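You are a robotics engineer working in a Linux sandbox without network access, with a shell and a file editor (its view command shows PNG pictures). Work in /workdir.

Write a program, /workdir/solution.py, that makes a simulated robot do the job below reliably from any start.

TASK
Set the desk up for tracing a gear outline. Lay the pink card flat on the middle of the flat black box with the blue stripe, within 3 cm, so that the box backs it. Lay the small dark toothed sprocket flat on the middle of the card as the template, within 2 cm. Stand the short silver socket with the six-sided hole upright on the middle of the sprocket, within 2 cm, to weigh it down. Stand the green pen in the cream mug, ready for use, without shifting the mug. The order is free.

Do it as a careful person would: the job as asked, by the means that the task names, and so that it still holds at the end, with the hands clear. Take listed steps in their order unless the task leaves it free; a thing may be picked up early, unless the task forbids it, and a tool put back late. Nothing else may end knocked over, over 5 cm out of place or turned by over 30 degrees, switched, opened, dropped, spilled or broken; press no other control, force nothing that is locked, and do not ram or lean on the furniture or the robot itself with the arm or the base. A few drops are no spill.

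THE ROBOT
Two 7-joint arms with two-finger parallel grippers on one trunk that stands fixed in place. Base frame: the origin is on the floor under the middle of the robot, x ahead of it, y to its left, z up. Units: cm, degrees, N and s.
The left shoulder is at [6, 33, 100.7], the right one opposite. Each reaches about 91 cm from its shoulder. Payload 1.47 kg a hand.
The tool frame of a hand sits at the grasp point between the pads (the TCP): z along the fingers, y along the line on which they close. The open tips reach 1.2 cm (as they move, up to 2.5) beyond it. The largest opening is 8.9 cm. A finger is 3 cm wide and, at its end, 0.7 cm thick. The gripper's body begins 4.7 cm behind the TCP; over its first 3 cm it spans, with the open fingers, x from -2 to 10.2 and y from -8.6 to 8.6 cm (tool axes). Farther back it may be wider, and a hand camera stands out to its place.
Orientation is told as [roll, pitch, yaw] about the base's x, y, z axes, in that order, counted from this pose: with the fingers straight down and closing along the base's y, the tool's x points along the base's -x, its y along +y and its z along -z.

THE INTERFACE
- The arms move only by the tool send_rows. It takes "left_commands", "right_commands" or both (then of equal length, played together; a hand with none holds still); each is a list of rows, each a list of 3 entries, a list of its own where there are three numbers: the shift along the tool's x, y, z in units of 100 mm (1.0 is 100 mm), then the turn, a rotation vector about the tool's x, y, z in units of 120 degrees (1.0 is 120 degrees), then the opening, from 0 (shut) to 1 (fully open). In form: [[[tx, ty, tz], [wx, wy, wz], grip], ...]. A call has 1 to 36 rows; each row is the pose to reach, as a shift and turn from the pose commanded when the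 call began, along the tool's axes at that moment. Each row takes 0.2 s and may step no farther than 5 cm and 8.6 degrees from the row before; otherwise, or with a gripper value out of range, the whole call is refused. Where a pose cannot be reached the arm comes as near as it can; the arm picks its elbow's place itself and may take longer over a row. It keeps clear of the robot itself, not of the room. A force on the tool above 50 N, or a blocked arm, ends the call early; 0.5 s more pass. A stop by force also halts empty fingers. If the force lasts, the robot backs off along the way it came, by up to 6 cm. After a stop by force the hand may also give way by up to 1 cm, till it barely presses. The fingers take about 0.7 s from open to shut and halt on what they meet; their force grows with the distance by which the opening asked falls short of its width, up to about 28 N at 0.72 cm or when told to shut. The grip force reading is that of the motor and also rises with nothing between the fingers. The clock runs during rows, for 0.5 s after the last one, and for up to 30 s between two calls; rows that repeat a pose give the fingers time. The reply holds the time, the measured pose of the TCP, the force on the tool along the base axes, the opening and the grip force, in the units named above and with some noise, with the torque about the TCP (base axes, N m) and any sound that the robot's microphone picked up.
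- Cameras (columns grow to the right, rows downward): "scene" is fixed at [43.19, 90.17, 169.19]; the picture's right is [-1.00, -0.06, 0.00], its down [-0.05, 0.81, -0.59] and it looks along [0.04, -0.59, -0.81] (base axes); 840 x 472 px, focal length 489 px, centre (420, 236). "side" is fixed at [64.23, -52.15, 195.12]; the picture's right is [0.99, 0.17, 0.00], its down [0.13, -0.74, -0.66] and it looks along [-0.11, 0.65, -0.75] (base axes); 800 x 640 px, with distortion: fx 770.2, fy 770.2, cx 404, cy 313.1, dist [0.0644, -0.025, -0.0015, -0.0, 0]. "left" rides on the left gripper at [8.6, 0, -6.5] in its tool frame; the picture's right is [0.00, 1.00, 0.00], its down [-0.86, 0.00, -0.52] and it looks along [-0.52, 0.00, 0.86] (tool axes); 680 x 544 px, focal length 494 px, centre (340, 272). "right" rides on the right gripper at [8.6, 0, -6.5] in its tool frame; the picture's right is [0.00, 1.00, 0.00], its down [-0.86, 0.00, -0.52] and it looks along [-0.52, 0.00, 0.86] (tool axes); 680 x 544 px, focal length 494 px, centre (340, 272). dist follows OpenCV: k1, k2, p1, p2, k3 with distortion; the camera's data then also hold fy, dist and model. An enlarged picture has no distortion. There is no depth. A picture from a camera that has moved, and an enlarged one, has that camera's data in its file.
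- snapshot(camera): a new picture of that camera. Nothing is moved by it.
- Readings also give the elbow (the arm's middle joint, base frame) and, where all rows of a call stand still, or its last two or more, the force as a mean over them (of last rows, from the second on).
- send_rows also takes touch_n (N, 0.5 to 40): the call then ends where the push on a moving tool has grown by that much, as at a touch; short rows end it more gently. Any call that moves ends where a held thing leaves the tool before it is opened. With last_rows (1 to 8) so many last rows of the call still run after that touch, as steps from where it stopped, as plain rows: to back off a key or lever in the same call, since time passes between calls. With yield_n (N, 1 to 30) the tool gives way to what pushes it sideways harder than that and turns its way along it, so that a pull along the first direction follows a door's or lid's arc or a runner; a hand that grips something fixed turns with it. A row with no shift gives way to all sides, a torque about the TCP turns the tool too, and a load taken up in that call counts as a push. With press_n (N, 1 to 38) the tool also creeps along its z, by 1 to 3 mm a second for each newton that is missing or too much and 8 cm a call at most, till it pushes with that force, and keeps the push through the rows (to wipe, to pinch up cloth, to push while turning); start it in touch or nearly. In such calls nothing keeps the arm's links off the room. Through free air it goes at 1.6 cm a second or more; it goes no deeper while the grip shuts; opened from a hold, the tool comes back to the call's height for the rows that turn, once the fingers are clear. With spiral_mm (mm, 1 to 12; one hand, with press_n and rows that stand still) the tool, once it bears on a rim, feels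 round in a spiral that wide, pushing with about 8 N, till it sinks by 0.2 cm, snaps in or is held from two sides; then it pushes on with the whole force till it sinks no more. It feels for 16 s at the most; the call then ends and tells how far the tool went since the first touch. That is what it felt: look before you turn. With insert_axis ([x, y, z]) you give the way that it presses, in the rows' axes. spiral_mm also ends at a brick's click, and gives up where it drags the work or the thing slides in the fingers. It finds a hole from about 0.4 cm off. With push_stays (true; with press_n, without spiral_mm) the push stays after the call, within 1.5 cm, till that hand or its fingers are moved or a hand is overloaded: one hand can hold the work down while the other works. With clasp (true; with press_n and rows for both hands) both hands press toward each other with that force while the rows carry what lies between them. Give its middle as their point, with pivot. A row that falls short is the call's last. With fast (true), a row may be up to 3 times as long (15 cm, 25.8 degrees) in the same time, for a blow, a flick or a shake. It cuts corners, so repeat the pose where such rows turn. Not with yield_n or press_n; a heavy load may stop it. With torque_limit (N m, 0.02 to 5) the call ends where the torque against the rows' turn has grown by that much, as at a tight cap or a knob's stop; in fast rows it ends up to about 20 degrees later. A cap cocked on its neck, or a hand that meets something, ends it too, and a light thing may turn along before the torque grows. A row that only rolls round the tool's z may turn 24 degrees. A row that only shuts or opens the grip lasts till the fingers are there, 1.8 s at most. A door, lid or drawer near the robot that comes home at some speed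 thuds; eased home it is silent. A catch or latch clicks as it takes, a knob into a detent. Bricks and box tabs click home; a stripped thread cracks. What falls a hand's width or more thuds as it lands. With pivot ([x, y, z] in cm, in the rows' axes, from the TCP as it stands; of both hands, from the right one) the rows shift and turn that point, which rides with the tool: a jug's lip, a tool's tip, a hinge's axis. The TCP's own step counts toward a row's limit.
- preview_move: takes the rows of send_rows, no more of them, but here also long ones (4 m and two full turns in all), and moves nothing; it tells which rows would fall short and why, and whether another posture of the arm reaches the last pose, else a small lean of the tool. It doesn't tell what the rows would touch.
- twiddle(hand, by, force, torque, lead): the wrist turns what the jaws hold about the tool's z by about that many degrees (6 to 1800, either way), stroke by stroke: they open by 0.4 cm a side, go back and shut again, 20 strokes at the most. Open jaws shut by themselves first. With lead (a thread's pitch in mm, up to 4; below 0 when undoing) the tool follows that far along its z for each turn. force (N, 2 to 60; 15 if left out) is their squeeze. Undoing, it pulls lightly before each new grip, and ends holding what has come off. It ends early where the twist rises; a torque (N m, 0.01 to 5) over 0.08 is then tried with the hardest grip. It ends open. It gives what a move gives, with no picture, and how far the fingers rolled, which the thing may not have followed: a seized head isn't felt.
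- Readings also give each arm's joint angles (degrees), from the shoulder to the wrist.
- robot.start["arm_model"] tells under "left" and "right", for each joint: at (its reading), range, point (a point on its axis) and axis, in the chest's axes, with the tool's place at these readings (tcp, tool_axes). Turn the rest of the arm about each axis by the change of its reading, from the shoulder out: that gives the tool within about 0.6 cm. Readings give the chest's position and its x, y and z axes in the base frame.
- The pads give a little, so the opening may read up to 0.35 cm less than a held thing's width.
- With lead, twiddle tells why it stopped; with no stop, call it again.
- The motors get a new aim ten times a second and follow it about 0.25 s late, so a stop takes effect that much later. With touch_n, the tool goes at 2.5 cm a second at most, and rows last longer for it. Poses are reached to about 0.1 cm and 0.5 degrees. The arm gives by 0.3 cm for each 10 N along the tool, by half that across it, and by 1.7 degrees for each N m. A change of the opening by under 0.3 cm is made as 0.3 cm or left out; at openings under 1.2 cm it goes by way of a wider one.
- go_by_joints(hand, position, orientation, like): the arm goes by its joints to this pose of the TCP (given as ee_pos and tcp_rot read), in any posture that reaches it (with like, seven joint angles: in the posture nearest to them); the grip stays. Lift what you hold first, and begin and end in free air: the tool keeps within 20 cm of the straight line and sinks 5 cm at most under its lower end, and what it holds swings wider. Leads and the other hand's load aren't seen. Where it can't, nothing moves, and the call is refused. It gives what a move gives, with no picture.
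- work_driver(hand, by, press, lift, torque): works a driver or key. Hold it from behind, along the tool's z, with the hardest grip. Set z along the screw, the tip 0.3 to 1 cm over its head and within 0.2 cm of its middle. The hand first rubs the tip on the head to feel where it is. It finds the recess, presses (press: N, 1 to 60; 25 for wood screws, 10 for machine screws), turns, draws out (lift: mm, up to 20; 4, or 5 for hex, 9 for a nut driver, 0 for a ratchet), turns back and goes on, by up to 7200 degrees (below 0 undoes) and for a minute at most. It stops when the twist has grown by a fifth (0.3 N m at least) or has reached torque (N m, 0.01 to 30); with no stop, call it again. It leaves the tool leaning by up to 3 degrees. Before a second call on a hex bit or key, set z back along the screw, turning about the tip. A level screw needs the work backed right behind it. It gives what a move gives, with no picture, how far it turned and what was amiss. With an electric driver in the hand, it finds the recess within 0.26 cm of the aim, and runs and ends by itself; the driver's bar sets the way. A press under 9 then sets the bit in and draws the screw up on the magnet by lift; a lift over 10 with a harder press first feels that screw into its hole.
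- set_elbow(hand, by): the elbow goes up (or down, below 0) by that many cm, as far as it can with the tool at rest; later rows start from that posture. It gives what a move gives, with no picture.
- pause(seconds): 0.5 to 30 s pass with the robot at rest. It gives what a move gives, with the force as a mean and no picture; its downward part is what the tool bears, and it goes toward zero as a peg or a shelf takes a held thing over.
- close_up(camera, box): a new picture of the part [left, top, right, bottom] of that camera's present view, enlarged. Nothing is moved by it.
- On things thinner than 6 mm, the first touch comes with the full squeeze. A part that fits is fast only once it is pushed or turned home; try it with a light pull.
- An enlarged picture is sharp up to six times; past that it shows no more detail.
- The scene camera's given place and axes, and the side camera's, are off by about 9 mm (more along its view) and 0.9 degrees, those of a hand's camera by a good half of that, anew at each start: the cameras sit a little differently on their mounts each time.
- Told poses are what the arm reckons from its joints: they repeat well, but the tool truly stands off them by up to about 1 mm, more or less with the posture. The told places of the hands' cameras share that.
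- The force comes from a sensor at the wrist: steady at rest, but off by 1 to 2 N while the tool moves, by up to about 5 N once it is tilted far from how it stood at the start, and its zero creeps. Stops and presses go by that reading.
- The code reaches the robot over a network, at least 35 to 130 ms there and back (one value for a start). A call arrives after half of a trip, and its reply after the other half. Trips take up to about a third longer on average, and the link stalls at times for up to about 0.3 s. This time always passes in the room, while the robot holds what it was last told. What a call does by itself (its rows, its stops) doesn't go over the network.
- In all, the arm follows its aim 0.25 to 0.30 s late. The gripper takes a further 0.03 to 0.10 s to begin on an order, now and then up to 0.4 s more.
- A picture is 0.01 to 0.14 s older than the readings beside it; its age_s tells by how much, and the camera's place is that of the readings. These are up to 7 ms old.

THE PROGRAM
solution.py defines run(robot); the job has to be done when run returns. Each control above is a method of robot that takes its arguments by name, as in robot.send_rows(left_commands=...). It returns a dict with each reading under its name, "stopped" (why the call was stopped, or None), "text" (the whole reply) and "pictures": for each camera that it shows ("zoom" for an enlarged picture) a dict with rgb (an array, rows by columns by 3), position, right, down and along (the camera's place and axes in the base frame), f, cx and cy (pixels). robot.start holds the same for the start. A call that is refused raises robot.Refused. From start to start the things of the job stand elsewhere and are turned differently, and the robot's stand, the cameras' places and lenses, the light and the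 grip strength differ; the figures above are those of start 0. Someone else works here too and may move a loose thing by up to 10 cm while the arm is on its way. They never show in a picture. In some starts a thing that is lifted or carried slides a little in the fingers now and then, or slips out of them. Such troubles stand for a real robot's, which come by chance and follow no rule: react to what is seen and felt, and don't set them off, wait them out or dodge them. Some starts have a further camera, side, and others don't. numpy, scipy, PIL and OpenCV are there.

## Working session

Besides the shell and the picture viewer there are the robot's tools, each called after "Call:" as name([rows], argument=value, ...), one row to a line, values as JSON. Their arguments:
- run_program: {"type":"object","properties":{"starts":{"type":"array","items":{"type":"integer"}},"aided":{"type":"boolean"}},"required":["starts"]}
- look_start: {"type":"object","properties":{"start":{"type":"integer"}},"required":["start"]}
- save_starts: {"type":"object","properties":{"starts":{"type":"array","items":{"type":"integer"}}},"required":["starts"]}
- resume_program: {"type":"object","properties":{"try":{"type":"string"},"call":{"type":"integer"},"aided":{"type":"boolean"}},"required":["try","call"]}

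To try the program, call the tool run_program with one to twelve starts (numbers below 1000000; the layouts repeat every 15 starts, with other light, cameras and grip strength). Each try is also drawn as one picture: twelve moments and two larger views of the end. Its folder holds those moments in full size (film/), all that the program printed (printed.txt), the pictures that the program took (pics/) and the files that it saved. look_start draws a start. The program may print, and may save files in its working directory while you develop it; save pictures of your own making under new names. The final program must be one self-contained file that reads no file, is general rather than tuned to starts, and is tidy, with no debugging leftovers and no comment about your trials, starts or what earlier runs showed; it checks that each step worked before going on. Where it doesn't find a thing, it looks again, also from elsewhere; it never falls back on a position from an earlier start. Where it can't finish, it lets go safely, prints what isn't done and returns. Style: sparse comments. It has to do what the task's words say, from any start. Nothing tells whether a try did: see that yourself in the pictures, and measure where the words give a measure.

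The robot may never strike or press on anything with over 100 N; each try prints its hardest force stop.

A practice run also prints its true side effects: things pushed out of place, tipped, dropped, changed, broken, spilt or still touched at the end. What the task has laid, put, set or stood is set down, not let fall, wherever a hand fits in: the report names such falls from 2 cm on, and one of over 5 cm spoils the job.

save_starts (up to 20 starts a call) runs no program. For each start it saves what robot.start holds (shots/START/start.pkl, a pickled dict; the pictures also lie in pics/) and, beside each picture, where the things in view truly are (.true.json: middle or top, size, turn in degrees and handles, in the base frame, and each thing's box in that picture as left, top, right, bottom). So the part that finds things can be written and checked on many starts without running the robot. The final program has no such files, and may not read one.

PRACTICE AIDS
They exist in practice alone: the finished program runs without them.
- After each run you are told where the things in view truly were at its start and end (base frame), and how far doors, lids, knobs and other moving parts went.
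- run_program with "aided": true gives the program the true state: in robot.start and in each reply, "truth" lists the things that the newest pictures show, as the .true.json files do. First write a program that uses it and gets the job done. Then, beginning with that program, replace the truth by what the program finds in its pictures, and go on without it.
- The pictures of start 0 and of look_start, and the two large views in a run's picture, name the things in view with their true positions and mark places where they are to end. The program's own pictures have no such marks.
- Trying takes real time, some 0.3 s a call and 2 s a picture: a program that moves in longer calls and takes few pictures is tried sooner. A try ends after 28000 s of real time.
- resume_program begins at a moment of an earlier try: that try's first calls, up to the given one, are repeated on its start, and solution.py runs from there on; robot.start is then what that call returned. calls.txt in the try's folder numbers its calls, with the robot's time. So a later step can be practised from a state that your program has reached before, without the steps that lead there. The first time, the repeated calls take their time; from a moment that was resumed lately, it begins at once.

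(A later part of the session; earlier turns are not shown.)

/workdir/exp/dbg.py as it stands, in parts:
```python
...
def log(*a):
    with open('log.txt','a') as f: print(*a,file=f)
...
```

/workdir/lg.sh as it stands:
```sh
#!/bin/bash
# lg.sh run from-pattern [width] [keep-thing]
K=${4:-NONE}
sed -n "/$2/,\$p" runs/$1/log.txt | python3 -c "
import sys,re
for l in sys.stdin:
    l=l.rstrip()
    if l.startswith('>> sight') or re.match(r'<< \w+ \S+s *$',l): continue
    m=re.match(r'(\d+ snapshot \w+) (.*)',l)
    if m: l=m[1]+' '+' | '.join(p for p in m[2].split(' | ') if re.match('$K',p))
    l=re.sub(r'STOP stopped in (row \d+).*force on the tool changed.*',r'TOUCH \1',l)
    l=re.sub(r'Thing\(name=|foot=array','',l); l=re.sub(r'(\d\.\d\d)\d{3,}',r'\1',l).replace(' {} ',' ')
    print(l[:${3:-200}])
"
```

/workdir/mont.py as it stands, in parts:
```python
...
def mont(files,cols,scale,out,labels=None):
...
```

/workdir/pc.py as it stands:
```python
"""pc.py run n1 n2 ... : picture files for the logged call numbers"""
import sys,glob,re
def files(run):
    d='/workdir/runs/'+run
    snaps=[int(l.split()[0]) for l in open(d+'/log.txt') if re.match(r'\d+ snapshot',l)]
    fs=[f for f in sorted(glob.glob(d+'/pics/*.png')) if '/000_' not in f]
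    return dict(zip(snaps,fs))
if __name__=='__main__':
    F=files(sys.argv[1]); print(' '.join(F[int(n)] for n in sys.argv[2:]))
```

Call:
run_program(starts=[105,106,107,108,109,110,111,112,113,114,115,116], aided=true)

```text
start 105: the program ran to its end; ended at 324 s after 201 calls; force stops 0; side effects: none; picture: runs/032_start105/film.png
truly, at the start (base frame, cm): index card middle [44.9, 35.1, 82.1], turned -86.0 degrees; drive belt box middle [67.9, 38.4, 84.0], turned 1.0 degrees; thirteen-tooth sprocket middle [66.8, 3.9, 82.3], turned -155.0 degrees; socket middle [83.3, 29.1, 83.8], turned 174.0 degrees; pen middle [39.1, -1.5, 82.5], turned 55.0 degrees; mug middle [41.1, 62.9, 86.7], turned -86.0 degrees
truly, at the end (base frame, cm): index card middle [67.5, 38.3, 86.1], turned -87.0 degrees; drive belt box middle [67.9, 38.4, 84.0], turned 1.0 degrees; thirteen-tooth sprocket middle [67.3, 37.9, 86.5], turned -94.0 degrees; socket middle [67.4, 37.9, 88.6], turned -126.0 degrees; pen middle [39.2, 66.3, 89.4], turned -43.0 degrees; mug middle [41.1, 62.9, 86.7], turned -86.0 degrees
truly, parts that move: key cabinet door turns from 0 (shut) to 105 (open) degrees: 0 at the start, 0 to 0 on the way, 0 at the end; heater thermostat turns from 0 (shut) to 120 (open) degrees: 0 at the start, 0 to 0 on the way, 0 at the end; desk chest top drawer slides from 0 (shut) to 416 (open) mm: 0 at the start, 0 to 0 on the way, 0 at the end
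Setback: the pen is no longer where it was
The desk is set up.

start 106: the program ran to its end; ended at 373 s after 211 calls; force stops 0; side effects: none; picture: runs/032_start106/film.png
truly, at the start (base frame, cm): index card middle [30.6, 0.2, 82.1], turned -86.0 degrees; drive belt box middle [56.3, -16.7, 84.0], turned -176.0 degrees; thirteen-tooth sprocket middle [36.9, -27.3, 82.3], turned 124.0 degrees; socket middle [77.8, 3.6, 83.8], turned 89.0 degrees; pen middle [33.2, -17.1, 82.5], turned 26.0 degrees; mug middle [34.6, 32.6, 86.7], turned -152.0 degrees
truly, at the end (base frame, cm): index card middle [55.6, -16.6, 86.1], turned -87.0 degrees; drive belt box middle [56.3, -16.7, 84.0], turned -176.0 degrees; thirteen-tooth sprocket middle [55.1, -17.2, 86.5], turned 169.0 degrees; socket middle [55.5, -16.9, 88.6], turned 90.0 degrees; pen middle [36.5, 35.6, 89.4], turned -98.0 degrees; mug middle [34.6, 32.6, 86.7], turned -152.0 degrees
truly, parts that move: key cabinet door turns from 0 (shut) to 105 (open) degrees: 0 at the start, 0 to 0 on the way, 0 at the end; radio volume knob turns from 0 (shut) to 270 (open) degrees: 0 at the start, 0 to 0 on the way, 0 at the end; radio tuning knob turns from 0 (shut) to 270 (open) degrees: 0 at the start, 0 to 0 on the way, 0 at the end
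The desk is set up.

start 107: the program ran to its end; ended at 298 s after 177 calls; force stops 0; side effects: none; picture: runs/032_start107/film.png
truly, at the start (base frame, cm): index card middle [38.1, 2.9, 82.1], turned -86.0 degrees; drive belt box middle [75.2, 1.4, 84.0], turned -18.0 degrees; thirteen-tooth sprocket middle [66.8, -22.9, 82.3], turned -48.0 degrees; socket middle [79.3, 31.7, 83.8], turned 18.0 degrees; pen middle [47.7, -0.2, 82.5], turned -81.0 degrees; mug middle [50.0, 28.5, 86.7], turned 58.0 degrees
truly, at the end (base frame, cm): index card middle [74.4, 1.5, 86.1], turned -107.0 degrees; drive belt box middle [75.2, 1.4, 84.0], turned -18.0 degrees; thirteen-tooth sprocket middle [74.0, 1.7, 86.5], turned -55.0 degrees; socket middle [74.0, 1.8, 88.6], turned -27.0 degrees; pen middle [49.5, 29.3, 89.5], turned -103.0 degrees; mug middle [50.0, 28.5, 86.7], turned 58.0 degrees
truly, parts that move: radio volume knob turns from 0 (shut) to 270 (open) degrees: 0 at the start, 0 to 0 on the way, 0 at the end; key cabinet door turns from 0 (shut) to 105 (open) degrees: 0 at the start, 0 to 0 on the way, 0 at the end; radio tuning knob turns from 0 (shut) to 270 (open) degrees: 0 at the start, 0 to 0 on the way, 0 at the end
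The desk is set up.

start 108: the program did not end by itself; ended at 43 s after 25 calls; force stops 0; side effects: none; picture: runs/032_start108/film.png
truly, at the start (base frame, cm): index card middle [39.5, -17.6, 82.1], turned -86.0 degrees; drive belt box middle [60.7, -3.9, 84.0], turned -17.0 degrees; thirteen-tooth sprocket middle [61.6, -28.9, 82.3], turned 37.0 degrees; socket middle [80.4, 4.6, 83.8], turned -49.0 degrees; pen middle [33.9, -2.1, 82.5], turned -125.0 degrees; mug middle [57.9, 35.6, 86.7], turned -173.0 degrees
truly, at the end (base frame, cm): index card middle [39.5, -17.6, 82.1], turned -86.0 degrees; drive belt box middle [60.7, -3.9, 84.0], turned -17.0 degrees; thirteen-tooth sprocket middle [61.6, -28.9, 82.3], turned 37.0 degrees; socket middle [80.4, 4.6, 83.8], turned -49.0 degrees; pen middle [33.9, -2.1, 82.5], turned -125.0 degrees; mug middle [57.9, 35.6, 86.7], turned -173.0 degrees
truly, parts that move: radio volume knob turns from 0 (shut) to 270 (open) degrees: 0 at the start, 0 to 0 on the way, 0 at the end; radio tuning knob turns from 0 (shut) to 270 (open) degrees: 0 at the start, 0 to 0 on the way, 0 at the end; key cabinet door turns from 0 (shut) to 105 (open) degrees: 0 at the start, 0 to 0 on the way, 0 at the end

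start 109: the program ran to its end; ended at 348 s after 221 calls; force stops 0; side effects: none; picture: runs/032_start109/film.png
truly, at the start (base frame, cm): index card middle [66.4, 37.5, 82.1], turned -86.0 degrees; drive belt box middle [62.9, -7.9, 84.0], turned -159.0 degrees; thirteen-tooth sprocket middle [41.9, -15.8, 82.3], turned -56.0 degrees; socket middle [66.7, 23.3, 83.8], turned 70.0 degrees; pen middle [43.1, 9.7, 82.5], turned 52.0 degrees; mug middle [36.7, 42.4, 86.7], turned -134.0 degrees
truly, at the end (base frame, cm): index card middle [62.4, -8.2, 86.1], turned -67.0 degrees; drive belt box middle [62.9, -7.9, 84.0], turned -159.0 degrees; thirteen-tooth sprocket middle [62.4, -7.8, 86.5], turned -151.0 degrees; socket middle [62.3, -7.5, 88.6], turned 103.0 degrees; pen middle [38.5, 41.6, 89.4], turned 105.0 degrees; mug middle [36.7, 42.4, 86.7], turned -134.0 degrees
truly, parts that move: radio volume knob turns from 0 (shut) to 270 (open) degrees: 0 at the start, 0 to 0 on the way, 0 at the end; radio tuning knob turns from 0 (shut) to 270 (open) degrees: 0 at the start, 0 to 0 on the way, 0 at the end; key cabinet door turns from 0 (shut) to 105 (open) degrees: 0 at the start, 0 to 0 on the way, 0 at the end
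Setback: the pen is no longer where it was
The desk is set up.

start 110: the program ran to its end; ended at 339 s after 213 calls; force stops 0; side effects: none; picture: runs/032_start110/film.png
truly, at the start (base frame, cm): index card middle [55.2, 21.5, 82.1], turned -86.0 degrees; drive belt box middle [49.6, 4.4, 84.0], turned 83.0 degrees; thirteen-tooth sprocket middle [47.8, -34.0, 82.3], turned 86.0 degrees; socket middle [57.4, 33.4, 83.8], turned 121.0 degrees; pen middle [46.9, -13.1, 82.5], turned -132.0 degrees; mug middle [54.9, 45.9, 86.7], turned 167.0 degrees
truly, at the end (base frame, cm): index card middle [49.2, 3.8, 86.1], turned -7.0 degrees; drive belt box middle [49.6, 4.4, 84.0], turned 83.0 degrees; thirteen-tooth sprocket middle [49.0, 3.3, 86.5], turned 166.0 degrees; socket middle [49.1, 3.3, 88.6], turned 76.0 degrees; pen middle [55.6, 47.6, 89.5], turned -74.0 degrees; mug middle [54.9, 45.9, 86.7], turned 167.0 degrees
truly, parts that move: key cabinet door turns from 0 (shut) to 105 (open) degrees: 0 at the start, 0 to 0 on the way, 0 at the end; radio volume knob turns from 0 (shut) to 270 (open) degrees: 0 at the start, 0 to 0 on the way, 0 at the end; radio tuning knob turns from 0 (shut) to 270 (open) degrees: 0 at the start, 0 to 0 on the way, 0 at the end
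Setback: the pen slipped
The desk is set up.

start 111: the program ran to its end; ended at 357 s after 215 calls; force stops 0; side effects: none; picture: runs/032_start111/film.png
truly, at the start (base frame, cm): index card middle [29.5, 8.1, 82.1], turned -86.0 degrees; drive belt box middle [64.0, 7.1, 84.0], turned -100.0 degrees; thirteen-tooth sprocket middle [44.4, -37.9, 82.3], turned -117.0 degrees; socket middle [64.6, 42.2, 83.8], turned 127.0 degrees; pen middle [45.1, 7.4, 82.5], turned 94.0 degrees; mug middle [51.8, 43.3, 86.7], turned -149.0 degrees; ring binder middle [65.0, 55.0, 97.9], turned -90.0 degrees; key cabinet door middle [76.6, 24.9, 143.0], turned to 0.0 degrees (shut 0.0, open 105.0)
truly, at the end (base frame, cm): index card middle [63.8, 6.6, 86.1], turned -11.0 degrees; drive belt box middle [64.0, 7.1, 84.0], turned -100.0 degrees; thirteen-tooth sprocket middle [63.9, 6.3, 86.5], turned -47.0 degrees; socket middle [63.9, 6.5, 88.6], turned 66.0 degrees; pen middle [53.2, 45.0, 88.5], turned -99.0 degrees; mug middle [51.8, 43.3, 86.7], turned -149.0 degrees
truly, parts that move: key cabinet door turns from 0 (shut) to 105 (open) degrees: 0 at the start, 0 to 0 on the way, 0 at the end; radio volume knob turns from 0 (shut) to 270 (open) degrees: 0 at the start, 0 to 0 on the way, 0 at the end; heater fan turns from 0 (shut) to 360 (open) degrees: 0 at the start, 0 to 0 on the way, 0 at the end; desk chest top drawer slides from 0 (shut) to 416 (open) mm: 0 at the start, 0 to 0 on the way, 0 at the end; desk chest second drawer slides from 0 (shut) to 416 (open) mm: 0 at the start, 0 to 0 on the way, 0 at the end; radio tuning knob turns from 0 (shut) to 270 (open) degrees: 0 at the start, 0 to 0 on the way, 0 at the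 end
The desk is set up.

start 112: the program ran to its end; ended at 311 s after 188 calls; force stops 0; side effects: none; picture: runs/032_start112/film.png
truly, at the start (base frame, cm): index card middle [47.6, -12.8, 82.1], turned -86.0 degrees; drive belt box middle [70.1, -9.6, 84.0], turned -114.0 degrees; thirteen-tooth sprocket middle [45.4, -36.0, 82.3], turned 95.0 degrees; socket middle [58.6, 7.4, 83.8], turned -112.0 degrees; pen middle [56.4, -33.5, 82.5], turned 92.0 degrees; mug middle [44.4, 33.2, 86.7], turned -35.0 degrees
truly, at the end (base frame, cm): index card middle [69.9, -10.0, 86.1], turned -25.0 degrees; drive belt box middle [70.1, -9.6, 84.0], turned -114.0 degrees; thirteen-tooth sprocket middle [69.6, -10.2, 86.5], turned 158.0 degrees; socket middle [69.7, -10.4, 88.6], turned -151.0 degrees; pen middle [41.7, 36.5, 89.7], turned -66.0 degrees; mug middle [44.4, 33.2, 86.7], turned -35.0 degrees
truly, parts that move: key cabinet door turns from 0 (shut) to 105 (open) degrees: 0 at the start, 0 to 0 on the way, 0 at the end; radio volume knob turns from 0 (shut) to 270 (open) degrees: 0 at the start, 0 to 0 on the way, 0 at the end; radio tuning knob turns from 0 (shut) to 270 (open) degrees: 0 at the start, 0 to 0 on the way, 0 at the end
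The desk is set up.

start 113: the program ran to its end; ended at 288 s after 175 calls; force stops 0; side effects: none; picture: runs/032_start113/film.png
truly, at the start (base frame, cm): index card middle [41.8, 28.6, 82.1], turned -86.0 degrees; drive belt box middle [77.4, 18.6, 84.0], turned -91.0 degrees; thirteen-tooth sprocket middle [49.9, -13.9, 82.3], turned -51.0 degrees; socket middle [78.5, 50.7, 83.8], turned -91.0 degrees; pen middle [49.7, -1.7, 82.5], turned 16.0 degrees; mug middle [59.7, 51.2, 86.7], turned -49.0 degrees
truly, at the end (base frame, cm): index card middle [77.1, 18.6, 86.1], turned -89.0 degrees; drive belt box middle [77.4, 18.6, 84.0], turned -91.0 degrees; thirteen-tooth sprocket middle [76.4, 18.2, 86.5], turned -13.0 degrees; socket middle [76.7, 18.2, 88.6], turned -121.0 degrees; pen middle [58.8, 54.7, 89.4], turned -99.0 degrees; mug middle [59.7, 51.2, 86.7], turned -49.0 degrees
truly, parts that move: key cabinet door turns from 0 (shut) to 105 (open) degrees: 0 at the start, 0 to 0 on the way, 0 at the end; desk chest top drawer slides from 0 (shut) to 416 (open) mm: 0 at the start, 0 to 0 on the way, 0 at the end; desk chest second drawer slides from 0 (shut) to 416 (open) mm: 0 at the start, 0 to 0 on the way, 0 at the end; radio volume knob turns from 0 (shut) to 270 (open) degrees: 0 at the start, 0 to 0 on the way, 0 at the end; radio tuning knob turns from 0 (shut) to 270 (open) degrees: 0 at the start, 0 to 0 on the way, 0 at the end
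The desk is set up.

start 114: the program ran to its end; ended at 842 s after 552 calls; force stops 0; side effects: socket tipped; picture: runs/032_start114/film.png
truly, at the start (base frame, cm): index card middle [33.9, 32.2, 82.1], turned -86.0 degrees; drive belt box middle [69.1, 2.2, 84.0], turned 60.0 degrees; thirteen-tooth sprocket middle [82.6, -18.5, 82.3], turned -48.0 degrees; socket middle [76.2, 36.3, 83.8], turned -26.0 degrees; pen middle [42.6, -3.4, 82.5], turned 50.0 degrees; mug middle [59.2, 33.1, 86.7], turned -97.0 degrees
truly, at the end (base frame, cm): index card middle [69.0, 2.7, 86.1], turned -31.0 degrees; drive belt box middle [69.0, 1.9, 84.0], turned 59.0 degrees; thirteen-tooth sprocket middle [69.6, 4.1, 86.5], turned 0.0 degrees; socket middle [81.1, 5.2, 84.0], turned 142.0 degrees; pen middle [60.7, 36.6, 89.4], turned -126.0 degrees; mug middle [59.2, 33.1, 86.7], turned -97.0 degrees
truly, parts that move: key cabinet door turns from 0 (shut) to 105 (open) degrees: 0 at the start, 0 to 0 on the way, 0 at the end; heater thermostat turns from 0 (shut) to 120 (open) degrees: 0 at the start, 0 to 0 on the way, 0 at the end; radio volume knob turns from 0 (shut) to 270 (open) degrees: 0 at the start, 0 to 0 on the way, 0 at the end; radio tuning knob turns from 0 (shut) to 270 (open) degrees: 0 at the start, 0 to 0 on the way, 0 at the end
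Setback: the socket slipped
Setback: the socket was not found
Setback: the socket was not found
Setback: the socket was not found
Setback: the socket was not found
Setback: the socket was not found
Setback: the socket was not found
Setback: the socket was not found
Not done: the socket does not stand on the middle of the sprocket.

start 115: the program ran to its end; ended at 317 s after 192 calls; force stops 0; side effects: none; picture: runs/032_start115/film.png
truly, at the start (base frame, cm): index card middle [33.8, 27.7, 82.1], turned -86.0 degrees; drive belt box middle [71.1, 14.9, 84.0], turned -132.0 degrees; thirteen-tooth sprocket middle [80.0, -14.9, 82.3], turned -32.0 degrees; socket middle [73.0, 46.1, 83.8], turned 112.0 degrees; pen middle [43.5, 15.8, 82.5], turned -113.0 degrees; mug middle [37.6, 47.5, 86.7], turned -4.0 degrees
truly, at the end (base frame, cm): index card middle [70.6, 14.7, 86.1], turned -40.0 degrees; drive belt box middle [71.1, 14.9, 84.0], turned -132.0 degrees; thirteen-tooth sprocket middle [70.2, 14.1, 86.5], turned 26.0 degrees; socket middle [70.3, 13.9, 88.6], turned 67.0 degrees; pen middle [34.3, 49.4, 89.4], turned -51.0 degrees; mug middle [37.6, 47.5, 86.7], turned -4.0 degrees
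truly, parts that move: radio volume knob turns from 0 (shut) to 270 (open) degrees: 0 at the start, 0 to 0 on the way, 0 at the end; radio tuning knob turns from 0 (shut) to 270 (open) degrees: 0 at the start, 0 to 0 on the way, 0 at the end; key cabinet door turns from 0 (shut) to 105 (open) degrees: 0 at the start, 0 to 0 on the way, 0 at the end
The desk is set up.

start 116: the program ran to its end; ended at 299 s after 184 calls; force stops 0; side effects: none; picture: runs/032_start116/film.png
truly, at the start (base frame, cm): index card middle [37.3, -8.5, 82.1], turned -86.0 degrees; drive belt box middle [74.7, -9.5, 84.0], turned -31.0 degrees; thirteen-tooth sprocket middle [58.4, -40.0, 82.3], turned 119.0 degrees; socket middle [71.0, 35.6, 83.8], turned -81.0 degrees; pen middle [45.1, -24.7, 82.5], turned 65.0 degrees; mug middle [45.0, 37.6, 86.7], turned -29.0 degrees
truly, at the end (base frame, cm): index card middle [74.1, -9.3, 86.1], turned -121.0 degrees; drive belt box middle [74.7, -9.5, 84.0], turned -31.0 degrees; thirteen-tooth sprocket middle [73.8, -9.4, 86.5], turned 170.0 degrees; socket middle [73.7, -9.2, 88.6], turned -82.0 degrees; pen middle [44.0, 40.7, 89.4], turned -105.0 degrees; mug middle [45.0, 37.6, 86.7], turned -29.0 degrees
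truly, parts that move: radio volume knob turns from 0 (shut) to 270 (open) degrees: 0 at the start, 0 to 0 on the way, 0 at the end; key cabinet door turns from 0 (shut) to 105 (open) degrees: 0 at the start, 0 to 0 on the way, 0 at the end; radio tuning knob turns from 0 (shut) to 270 (open) degrees: 0 at the start, 0 to 0 on the way, 0 at the end
The desk is set up.
```

```bash
cd /workdir; ls -la runs/032_start108 runs/032_start107 runs/032_start109; cat runs/032_start108/printed.txt; tail -5 runs/032_start108/calls.txt | cut -c1-300; cut -c1-200 runs/032_start108/log.txt | tail -22
```

```text
runs/032_start107:
total 1700
drwxr-xr-x   4 agent agent    4096 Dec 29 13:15 .
drwxr-xr-x 104 agent agent    4096 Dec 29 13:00 ..
-rw-r--r--   1 agent agent    3874 Jan  1  1970 calls.txt
drwxr-xr-x   2 agent agent    4096 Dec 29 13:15 film
-rw-r--r--   1 agent agent 1580622 Jan  1  1970 film.png
-rw-r--r--   1 agent agent   35066 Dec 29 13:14 log.txt
drwxr-xr-x   2 agent agent    4096 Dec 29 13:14 pics
-rw-r--r--   1 agent agent      20 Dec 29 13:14 printed.txt
-rw-r--r--   1 agent agent   90928 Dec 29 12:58 solution.py

runs/032_start108:
total 1288
drwxr-xr-x   4 agent agent    4096 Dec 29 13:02 .
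drwxr-xr-x 104 agent agent    4096 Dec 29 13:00 ..
-rw-r--r--   1 agent agent     520 Jan  1  1970 calls.txt
drwxr-xr-x   2 agent agent    4096 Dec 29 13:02 film
-rw-r--r--   1 agent agent 1195568 Jan  1  1970 film.png
-rw-r--r--   1 agent agent    4404 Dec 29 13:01 log.txt
drwxr-xr-x   2 agent agent    4096 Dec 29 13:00 pics
-rw-r--r--   1 agent agent       0 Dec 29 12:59 printed.txt
-rw-r--r--   1 agent agent   90928 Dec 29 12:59 solution.py

runs/032_start109:
total 1708
drwxr-xr-x   4 agent agent    4096 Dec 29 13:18 .
drwxr-xr-x 104 agent agent    4096 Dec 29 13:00 ..
-rw-r--r--   1 agent agent    4832 Jan  1  1970 calls.txt
drwxr-xr-x   2 agent agent    4096 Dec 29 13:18 film
-rw-r--r--   1 agent agent 1570702 Jan  1  1970 film.png
-rw-r--r--   1 agent agent   48416 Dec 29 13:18 log.txt
drwxr-xr-x   2 agent agent    4096 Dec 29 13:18 pics
-rw-r--r--   1 agent agent      63 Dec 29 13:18 printed.txt
-rw-r--r--   1 agent agent   90928 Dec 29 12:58 solution.py
21 37.1 s go_by_joints
22 37.1 s preview_move
23 38.3 s send_rows
24 41.5 s send_rows
25 43.4 s send_rows
6 snapshot right card [39.5, -17.6, 82.1] y-86.0 t0 | box [60.7, -3.9, 84.0] y-17.0 t0 | sprocket [61.6, -28.9, 82.3] y37.0 t0 | socket [80.4, 4.6, 83.8] y-49.0 t0 | pen [33.9, -2.1, 82.5] y-125.0 t0 
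7 t11.1 go_by right 0 {} [53.44, -41.53, 127.5] [-0.2, 39.0, 165.0] F [-0.6, -1.3, 0.1] op 8.87 0.1 q [35, -27, -30, 104, -27, 63, 23]  
8 snapshot right card [39.5, -17.6, 82.1] y-86.0 t0 | box [60.7, -3.9, 84.0] y-17.0 t0 | sprocket [61.6, -28.9, 82.3] y37.0 t0 | socket [80.4, 4.6, 83.8] y-49.0 t0 | pen [33.9, -2.1, 82.5] y-125.0 t0 
9 t13.3 go_by right 0 {} [37.36, -50.58, 120.0] [0.0, 30.9, 160.2] F [-0.1, -1.2, 0.4] op 8.87 0.1 q [19, -53, -26, 125, -30, 74, 17]  
10 snapshot right card [39.5, -17.6, 82.1] y-86.0 t0 | box [60.7, -3.9, 84.0] y-17.0 t0 | sprocket [61.6, -28.9, 82.3] y37.0 t0 | socket [80.4, 4.6, 83.8] y-49.0 t0 | pen [33.9, -2.1, 82.5] y-125.0 t0
11 t15.9 go_by right 0 {} [27.39, -45.41, 128.53] [0.1, 15.1, 150.1] F [-0.1, -0.5, 0.3] op 8.87 0.0 q [-30, -40, 0, 100, 0, 105, 0]  
12 t17.4 go_by left 0 {} [36.67, 8.24, 118.0] [0.2, 30.8, 145.2] F [0.0, -0.1, 0.0] op 8.87 0.1 q [-9, -47, 29, 125, 32, 68, -22]  
13 snapshot left card [39.5, -17.6, 82.1] y-86.0 t0 | box [60.7, -3.9, 84.0] y-17.0 t0 | sprocket [61.6, -28.9, 82.3] y37.0 t0 | socket [80.4, 4.6, 83.8] y-49.0 t0 | pen [33.9, -2.1, 82.5] y-125.0 t0 
14 t19.0 go_by left 0 {} [55.45, 12.41, 127.56] [0.0, 38.7, 170.2] F [-0.7, -0.7, -0.2] op 8.87 0.1 q [-6, -13, 27, 94, -2, 59, 13]  
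15 snapshot left card [39.5, -17.6, 82.1] y-86.0 t0 | box [60.7, -3.9, 84.0] y-17.0 t0 | sprocket [61.6, -28.9, 82.3] y37.0 t0 | socket [80.4, 4.6, 83.8] y-49.0 t0 | pen [33.9, -2.1, 82.5] y-125.0 t0 
16 t20.3 go_by left 0 {} [53.37, 41.43, 127.52] [0.3, 39.0, -165.1] F [-0.4, -0.8, 0.3] op 8.87 0.1 q [-16, -22, 6, 105, 0, 59, 4]  
17 snapshot left card [39.5, -17.6, 82.1] y-86.0 t0 | box [60.7, -3.9, 84.0] y-17.0 t0 | sprocket [61.6, -28.9, 82.3] y37.0 t0 | socket [80.4, 4.6, 83.8] y-49.0 t0 | pen [33.9, -2.1, 82.5] y-125.0 t0 
18 t22.4 go_by left 0 {} [37.25, 50.51, 120.03] [0.0, 31.2, -159.9] F [-0.6, -0.3, 0.1] op 8.87 0.1 q [-20, -44, -7, 127, -2, 66, -7]  
19 snapshot left card [39.5, -17.6, 82.1] y-86.0 t0 | box [60.7, -3.9, 84.0] y-17.0 t0 | sprocket [61.6, -28.9, 82.3] y37.0 t0 | socket [80.4, 4.6, 83.8] y-49.0 t0 | pen [33.9, -2.1, 82.5] y-125.0 t0 
>> _feel_desk
20 t35.8 go_by left 0 {} [48.0, 34.14, 106.76] [-5.7, 14.8, 174.1] F [-0.1, 0.1, -0.3] op 8.87 0.1 q [-9, -24, 8, 128, -1, 60, -6]  
21 t37.1 go_by left 0 {} [45.09, 14.85, 91.77] [0.1, -0.1, 149.9] F [-0.1, 0.1, -0.4] op 8.87 0.1 q [4, -4, 20, 130, 2, 54, -7]  like [-1, -4, 25, 130, 2, 54, -7] [45.1 15.  91.7]
22 preview ok
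23 t38.3 send_ left 2 {} [45.15, 14.95, 87.25] [0.1, 0.1, 150.0] F [-0.3, 0.1, -0.2] op 3.56 0.0 q [4, 0, 20, 133, 0, 46, -5]  
24 t41.5 send_ left 20 {'touch_n': 2.5} [45.17, 14.99, 84.46] [0.1, 0.1, 150.1] F [-0.2, 0.1, 0.7] op 3.56 0.0 q [4, 4, 20, 135, -2, 42, -4] STOP stopped in row 13 (left hand): the force on the tool c
25 t43.4 send_ left 3 {} [45.03, 14.96, 91.69] [0.1, 0.1, 150.1] F [0.0, 0.0, -0.3] op 3.56 0.1 q [4, -4, 20, 130, 2, 54, -7]  
<< _feel_desk 0.3s 81.96
```

```bash
cd /workdir && ./lg.sh 032_start114 '>> stack' 250 'socket|sprocket' | head -62
```

```text
>> stack socket sprocket
>> plan_grasp 'socket', ([76.15, 36.2 , 81.98]), yaw=0.0, score=1.0)
<< plan_grasp 0.2s ('left', 'cost 5.1 z[ 0.17 -0.   -0.98] q[6, 38, -13, 69, 10, 64, -8]')
>> grasp 'socket', ([76.15, 36.2 , 81.98]), yaw=0.0, score=1.0)
170 t311.8 go_by left 0 [68.41, 11.22, 96.73] [-22.5, 2.8, 149.9] F [-0.9, -0.2, 0.5] op 8.88 0.0 q [29, 36, -4, 71, -21, 70, 3]
171 t313.0 go_by left 0 [73.62, 27.54, 96.69] [-6.0, 8.1, 171.3] F [-0.3, -0.5, -0.1] op 8.88 0.1 q [12, 37, -9, 68, 0, 67, -3]
172 t314.0 go_by left 0 [74.74, 36.16, 95.17] [-0.2, 9.8, -180.0] F [0.0, -0.4, -0.6] op 8.88 0.0 q [5, 38, -12, 69, 9, 64, -7]
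173 preview ok
174 t315.1 send_ left 1 [74.76, 36.19, 95.13] [-0.1, 9.8, 179.9] F [-0.3, -0.4, -0.3] op 7.08 0.1 q [5, 38, -12, 69, 9, 64, -7]
175 t315.9 send_ left 1 [74.76, 36.19, 95.14] [-0.1, 9.8, 179.9] F [-0.2, -0.6, -0.2] op 7.08 0.1 q [5, 38, -12, 69, 9, 64, -7]
176 snapshot left sprocket [69.6, 4.2, 86.5] y0.0 t0 | socket [76.2, 36.3, 83.8] y-26.0 t0
<< sight 0.1s 'socket', ([76.08, 36.3 , 81.98]), yaw=-30.0, score=0.96)
177 t317.0 send_ left 2 [75.72, 36.28, 89.28] [0.0, 9.8, 179.9] F [-0.3, -0.3, -0.2] op 7.08 0.0 q [4, 43, -11, 71, 10, 57, -8]
178 snapshot left sprocket [69.6, 4.2, 86.5] y0.0 t0 | socket [76.2, 36.3, 83.8] y-26.0 t0
<< sight 0.1s 'socket', ([75.92, 36.16, 81.98]), yaw=19.99, score=0.96)
179 t318.0 send_ left 1 [75.61, 36.18, 88.84] [-0.1, 9.8, 179.9] F [-0.1, -0.9, -0.2] op 7.08 0.1 q [5, 43, -11, 72, 10, 56, -8]
180 t320.4 send_ left 8 {'touch_n': 4.0} [76.23, 36.17, 85.32] [-0.1, 9.8, 179.9] F [-0.2, -0.3, 0.1] op 7.08 0.0 q [4, 46, -10, 72, 10, 53, -8]
181 t322.0 send_ left 1 [76.23, 36.22, 85.33] [-0.1, 9.8, 179.9] F [-0.2, -0.9, 1.8] op 4.16 28.1 q [4, 46, -11, 72, 10, 53, -8]
182 t323.0 send_ left 2 [76.22, 36.21, 85.33] [-0.2, 9.8, 180.0] F [0.2, -0.4, 2.3] op 4.16 28.1 q [4, 46, -11, 72, 10, 53, -8]
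183 t324.8 send_ left 2 [76.2, 36.16, 86.4] [-0.1, 9.8, 180.0] F [-0.2, -0.8, -2.4] op 4.16 28.1 q [4, 46, -11, 71, 10, 54, -8]
184 t326.0 send_ left 3 [75.15, 36.18, 92.21] [-0.1, 9.7, 180.0] F [-0.1, -0.7, -2.8] op 4.16 28.1 q [4, 40, -11, 70, 9, 60, -7]
185 t327.9 go_by left 0 [76.14, 30.82, 95.22] [4.8, 17.9, 177.5] F [-0.4, -0.3, -2.8] op 4.16 27.7 q [10, 35, -14, 78, 17, 52, -12]
186 t329.2 go_by left 0 [73.38, 16.54, 99.72] [2.3, 14.0, 162.3] F [-0.7, -1.0, 0.1] op 0.0 18.2 q [17, 35, -6, 68, 8, 64, -9] STOP stopped (left hand): the held thing left the tool; the commanded pose is now the measured one like [17, 35, -7, 68, 9,
!! stack the socket slipped
!! advance the socket slipped
>> recover
>> note_slip
187 t330.1 send_ left 1 [73.39, 16.56, 99.66] [2.4, 14.0, 162.3] F [-0.4, -0.4, -0.2] op 0.0 17.9 q [17, 35, -6, 68, 8, 64, -9]
188 t331.1 send_ left 2 [73.39, 16.56, 99.66] [2.4, 14.0, 162.3] F [-0.4, -0.5, -0.4] op 0.0 18.1 q [17, 35, -6, 68, 8, 64, -9]
189 t332.7 send_ left 2 [73.39, 16.56, 99.66] [2.4, 14.0, 162.3] F [-0.2, -0.6, -0.5] op 1.48 0.1 q [17, 35, -6, 68, 8, 64, -9]
>> advance socket
>> search socket
190 t335.3 go_by left 0 [65.19, 11.78, 106.63] [-0.1, 42.9, -149.9] F [-0.3, -1.0, -0.4] op 1.48 0.1 q [31, 13, -1, 96, -46, 56, 82]
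191 t336.9 send_ left 1 [65.17, 11.75, 106.62] [-0.1, 42.9, -149.9] F [-0.2, -0.7, -0.6] op 8.88 0.2 q [31, 13, -1, 96, -46, 56, 82]
192 snapshot left sprocket [69.6, 4.1, 86.5] y0.0 t0 | socket [81.1, 5.2, 84.0] y142.0 t90
<< sight 0.1s None
193 t338.0 go_by left 0 [65.26, 12.35, 106.59] [-0.1, 42.9, -149.9] F [-0.3, -0.9, -0.7] op 8.88 0.1 q [30, 13, -1, 97, -46, 55, 82]
194 snapshot left sprocket [69.6, 4.1, 86.5] y0.0 t0 | socket [81.1, 5.2, 84.0] y142.0 t90
<< sight 0.1s None
195 t339.6 go_by left 0 [64.0, -7.12, 106.61] [0.2, 43.0, -179.9] F [-0.3, -1.0, -0.7] op 8.88 0.1 q [35, 23, 7, 86, -44, 45, 65]
196 snapshot left sprocket [69.6, 4.1, 86.5] y0.0 t0 | socket [81.1, 5.2, 84.0] y142.0 t90
<< sight 0.1s None
197 t340.9 go_by left 0 [69.76, 13.06, 106.17] [-0.7, 42.1, -150.7] F [0.2, -0.3, -0.5] op 8.88 0.1 q [28, 20, -2, 88, -42, 55, 76]
198 t342.0 go_by left 0 [68.67, 33.11, 106.6] [0.0, 42.8, -120.0] F [0.1, -1.0, -0.3] op 8.88 0.1 q [22, 18, -11, 90, -42, 64, 87]
199 snapshot left sprocket [69.6, 4.1, 86.5] y0.0 t0 | socket [81.1, 5.2, 84.0] y142.0 t90
<< sight 0.1s None
200 t344.1 go_by left 0 [43.89, 12.98, 108.02] [0.1, 31.1, -90.1] F [-0.1, -0.8, 0.0] op 8.88 0.1 q [41, 5, 1, 94, -23, 102, 131]  like [35, 5, 7, 94, -24, 102, 131] [ 43.9  13.  108. ]
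201 snapshot left sprocket [69.6, 4.1, 86.5] y0.0 t0 | socket [81.1, 5.2, 84.0] y142.0 t90
<< sight 0.1s None
202 t346.8 go_by left 0 [40.46, -8.88, 107.93] [0.2, 31.1, -149.8] F [-0.2, -0.8, -0.3] op 8.88 0.1 q [51, 12, 14, 89, -34, 84, 100]
203 snapshot left sprocket [69.6, 4.1, 86.5] y0.0 t0 | socket [81.1, 5.2, 84.0] y142.0 t90
<< sight 0.1s None
204 t348.7 go_by left 0 [45.89, 37.73, 108.0] [-0.1, 30.9, -59.5] F [0.2, -0.6, 0.4] op 8.88 0.0 q [21, -1, -13, 102, -24, 100, 129]  like [28, -2, -19, 102, -24, 100, 129] [ 45.9  37.5 108. ]
205 snapshot left sprocket [69.6, 4.1, 86.5] y0.0 t0 | socket [81.1, 5.2, 84.0] y142.0 t90
<< sight 0.1s None
206 t353.1 go_by left 0 [27.36, 45.36, 128.44] [-0.1, 15.1, -150.0] F [-0.2, -0.4, 0.1] op 8.88 0.1 q [-30, -40, 0, 100, 0, 105, 0]
207 t354.9 go_by right 0 [51.45, -43.18, 119.03] [4.2, 28.5, 166.6] F [-1.1, -0.6, 0.8] op 3.6 0.0 q [-26, -23, 12, 113, 1, 61, 1]
208 t356.6 go_by right 0 [64.05, -31.03, 106.49] [0.0, 43.0, 179.8] F [-0.2, -1.2, 1.5] op 3.6 0.1 q [-23, -6, 25, 127, 2, 16, 1]
209 t357.8 send_ right 1 [64.05, -30.96, 106.61] [-0.1, 43.1, 179.8] F [-0.4, -1.0, 1.4] op 8.88 0.1 q [-23, -6, 25, 126, 2, 16, 1]
210 snapshot right sprocket [69.6, 4.1, 86.5] y0.0 t0 | socket [81.1, 5.2, 84.0] y142.0 t90
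<< sight 0.1s None
211 t359.9 go_by right 0 [51.27, -43.28, 119.1] [3.7, 28.9, 166.5] F [-0.5, -1.1, 0.8] op 8.88 0.1 q [-25, -23, 11, 113, 1, 60, 0]Traceback (most recent call last):
  File "<string>", line 10, in <module>
    print(l[:250])
    ~~~~~^^^^^^^^^
BrokenPipeError: [Errno 32] Broken pipe
```

```bash
cd /workdir && python3 - <<'EOF'
import pc,cv2,mont,re
F=pc.files('032_start114')
L=[int(l.split()[0]) for l in open('runs/032_start114/log.txt') if re.match(r'\d+ snapshot',l) and 'socket [81' in l]
print(L[:14])
mont.mont([F[n] for n in (178,192,196,201,203,210)],3,0.8,'m.png')
EOF
```

```text
[192, 194, 196, 199, 201, 203, 205, 210, 218, 222, 227, 232, 234, 236]
```

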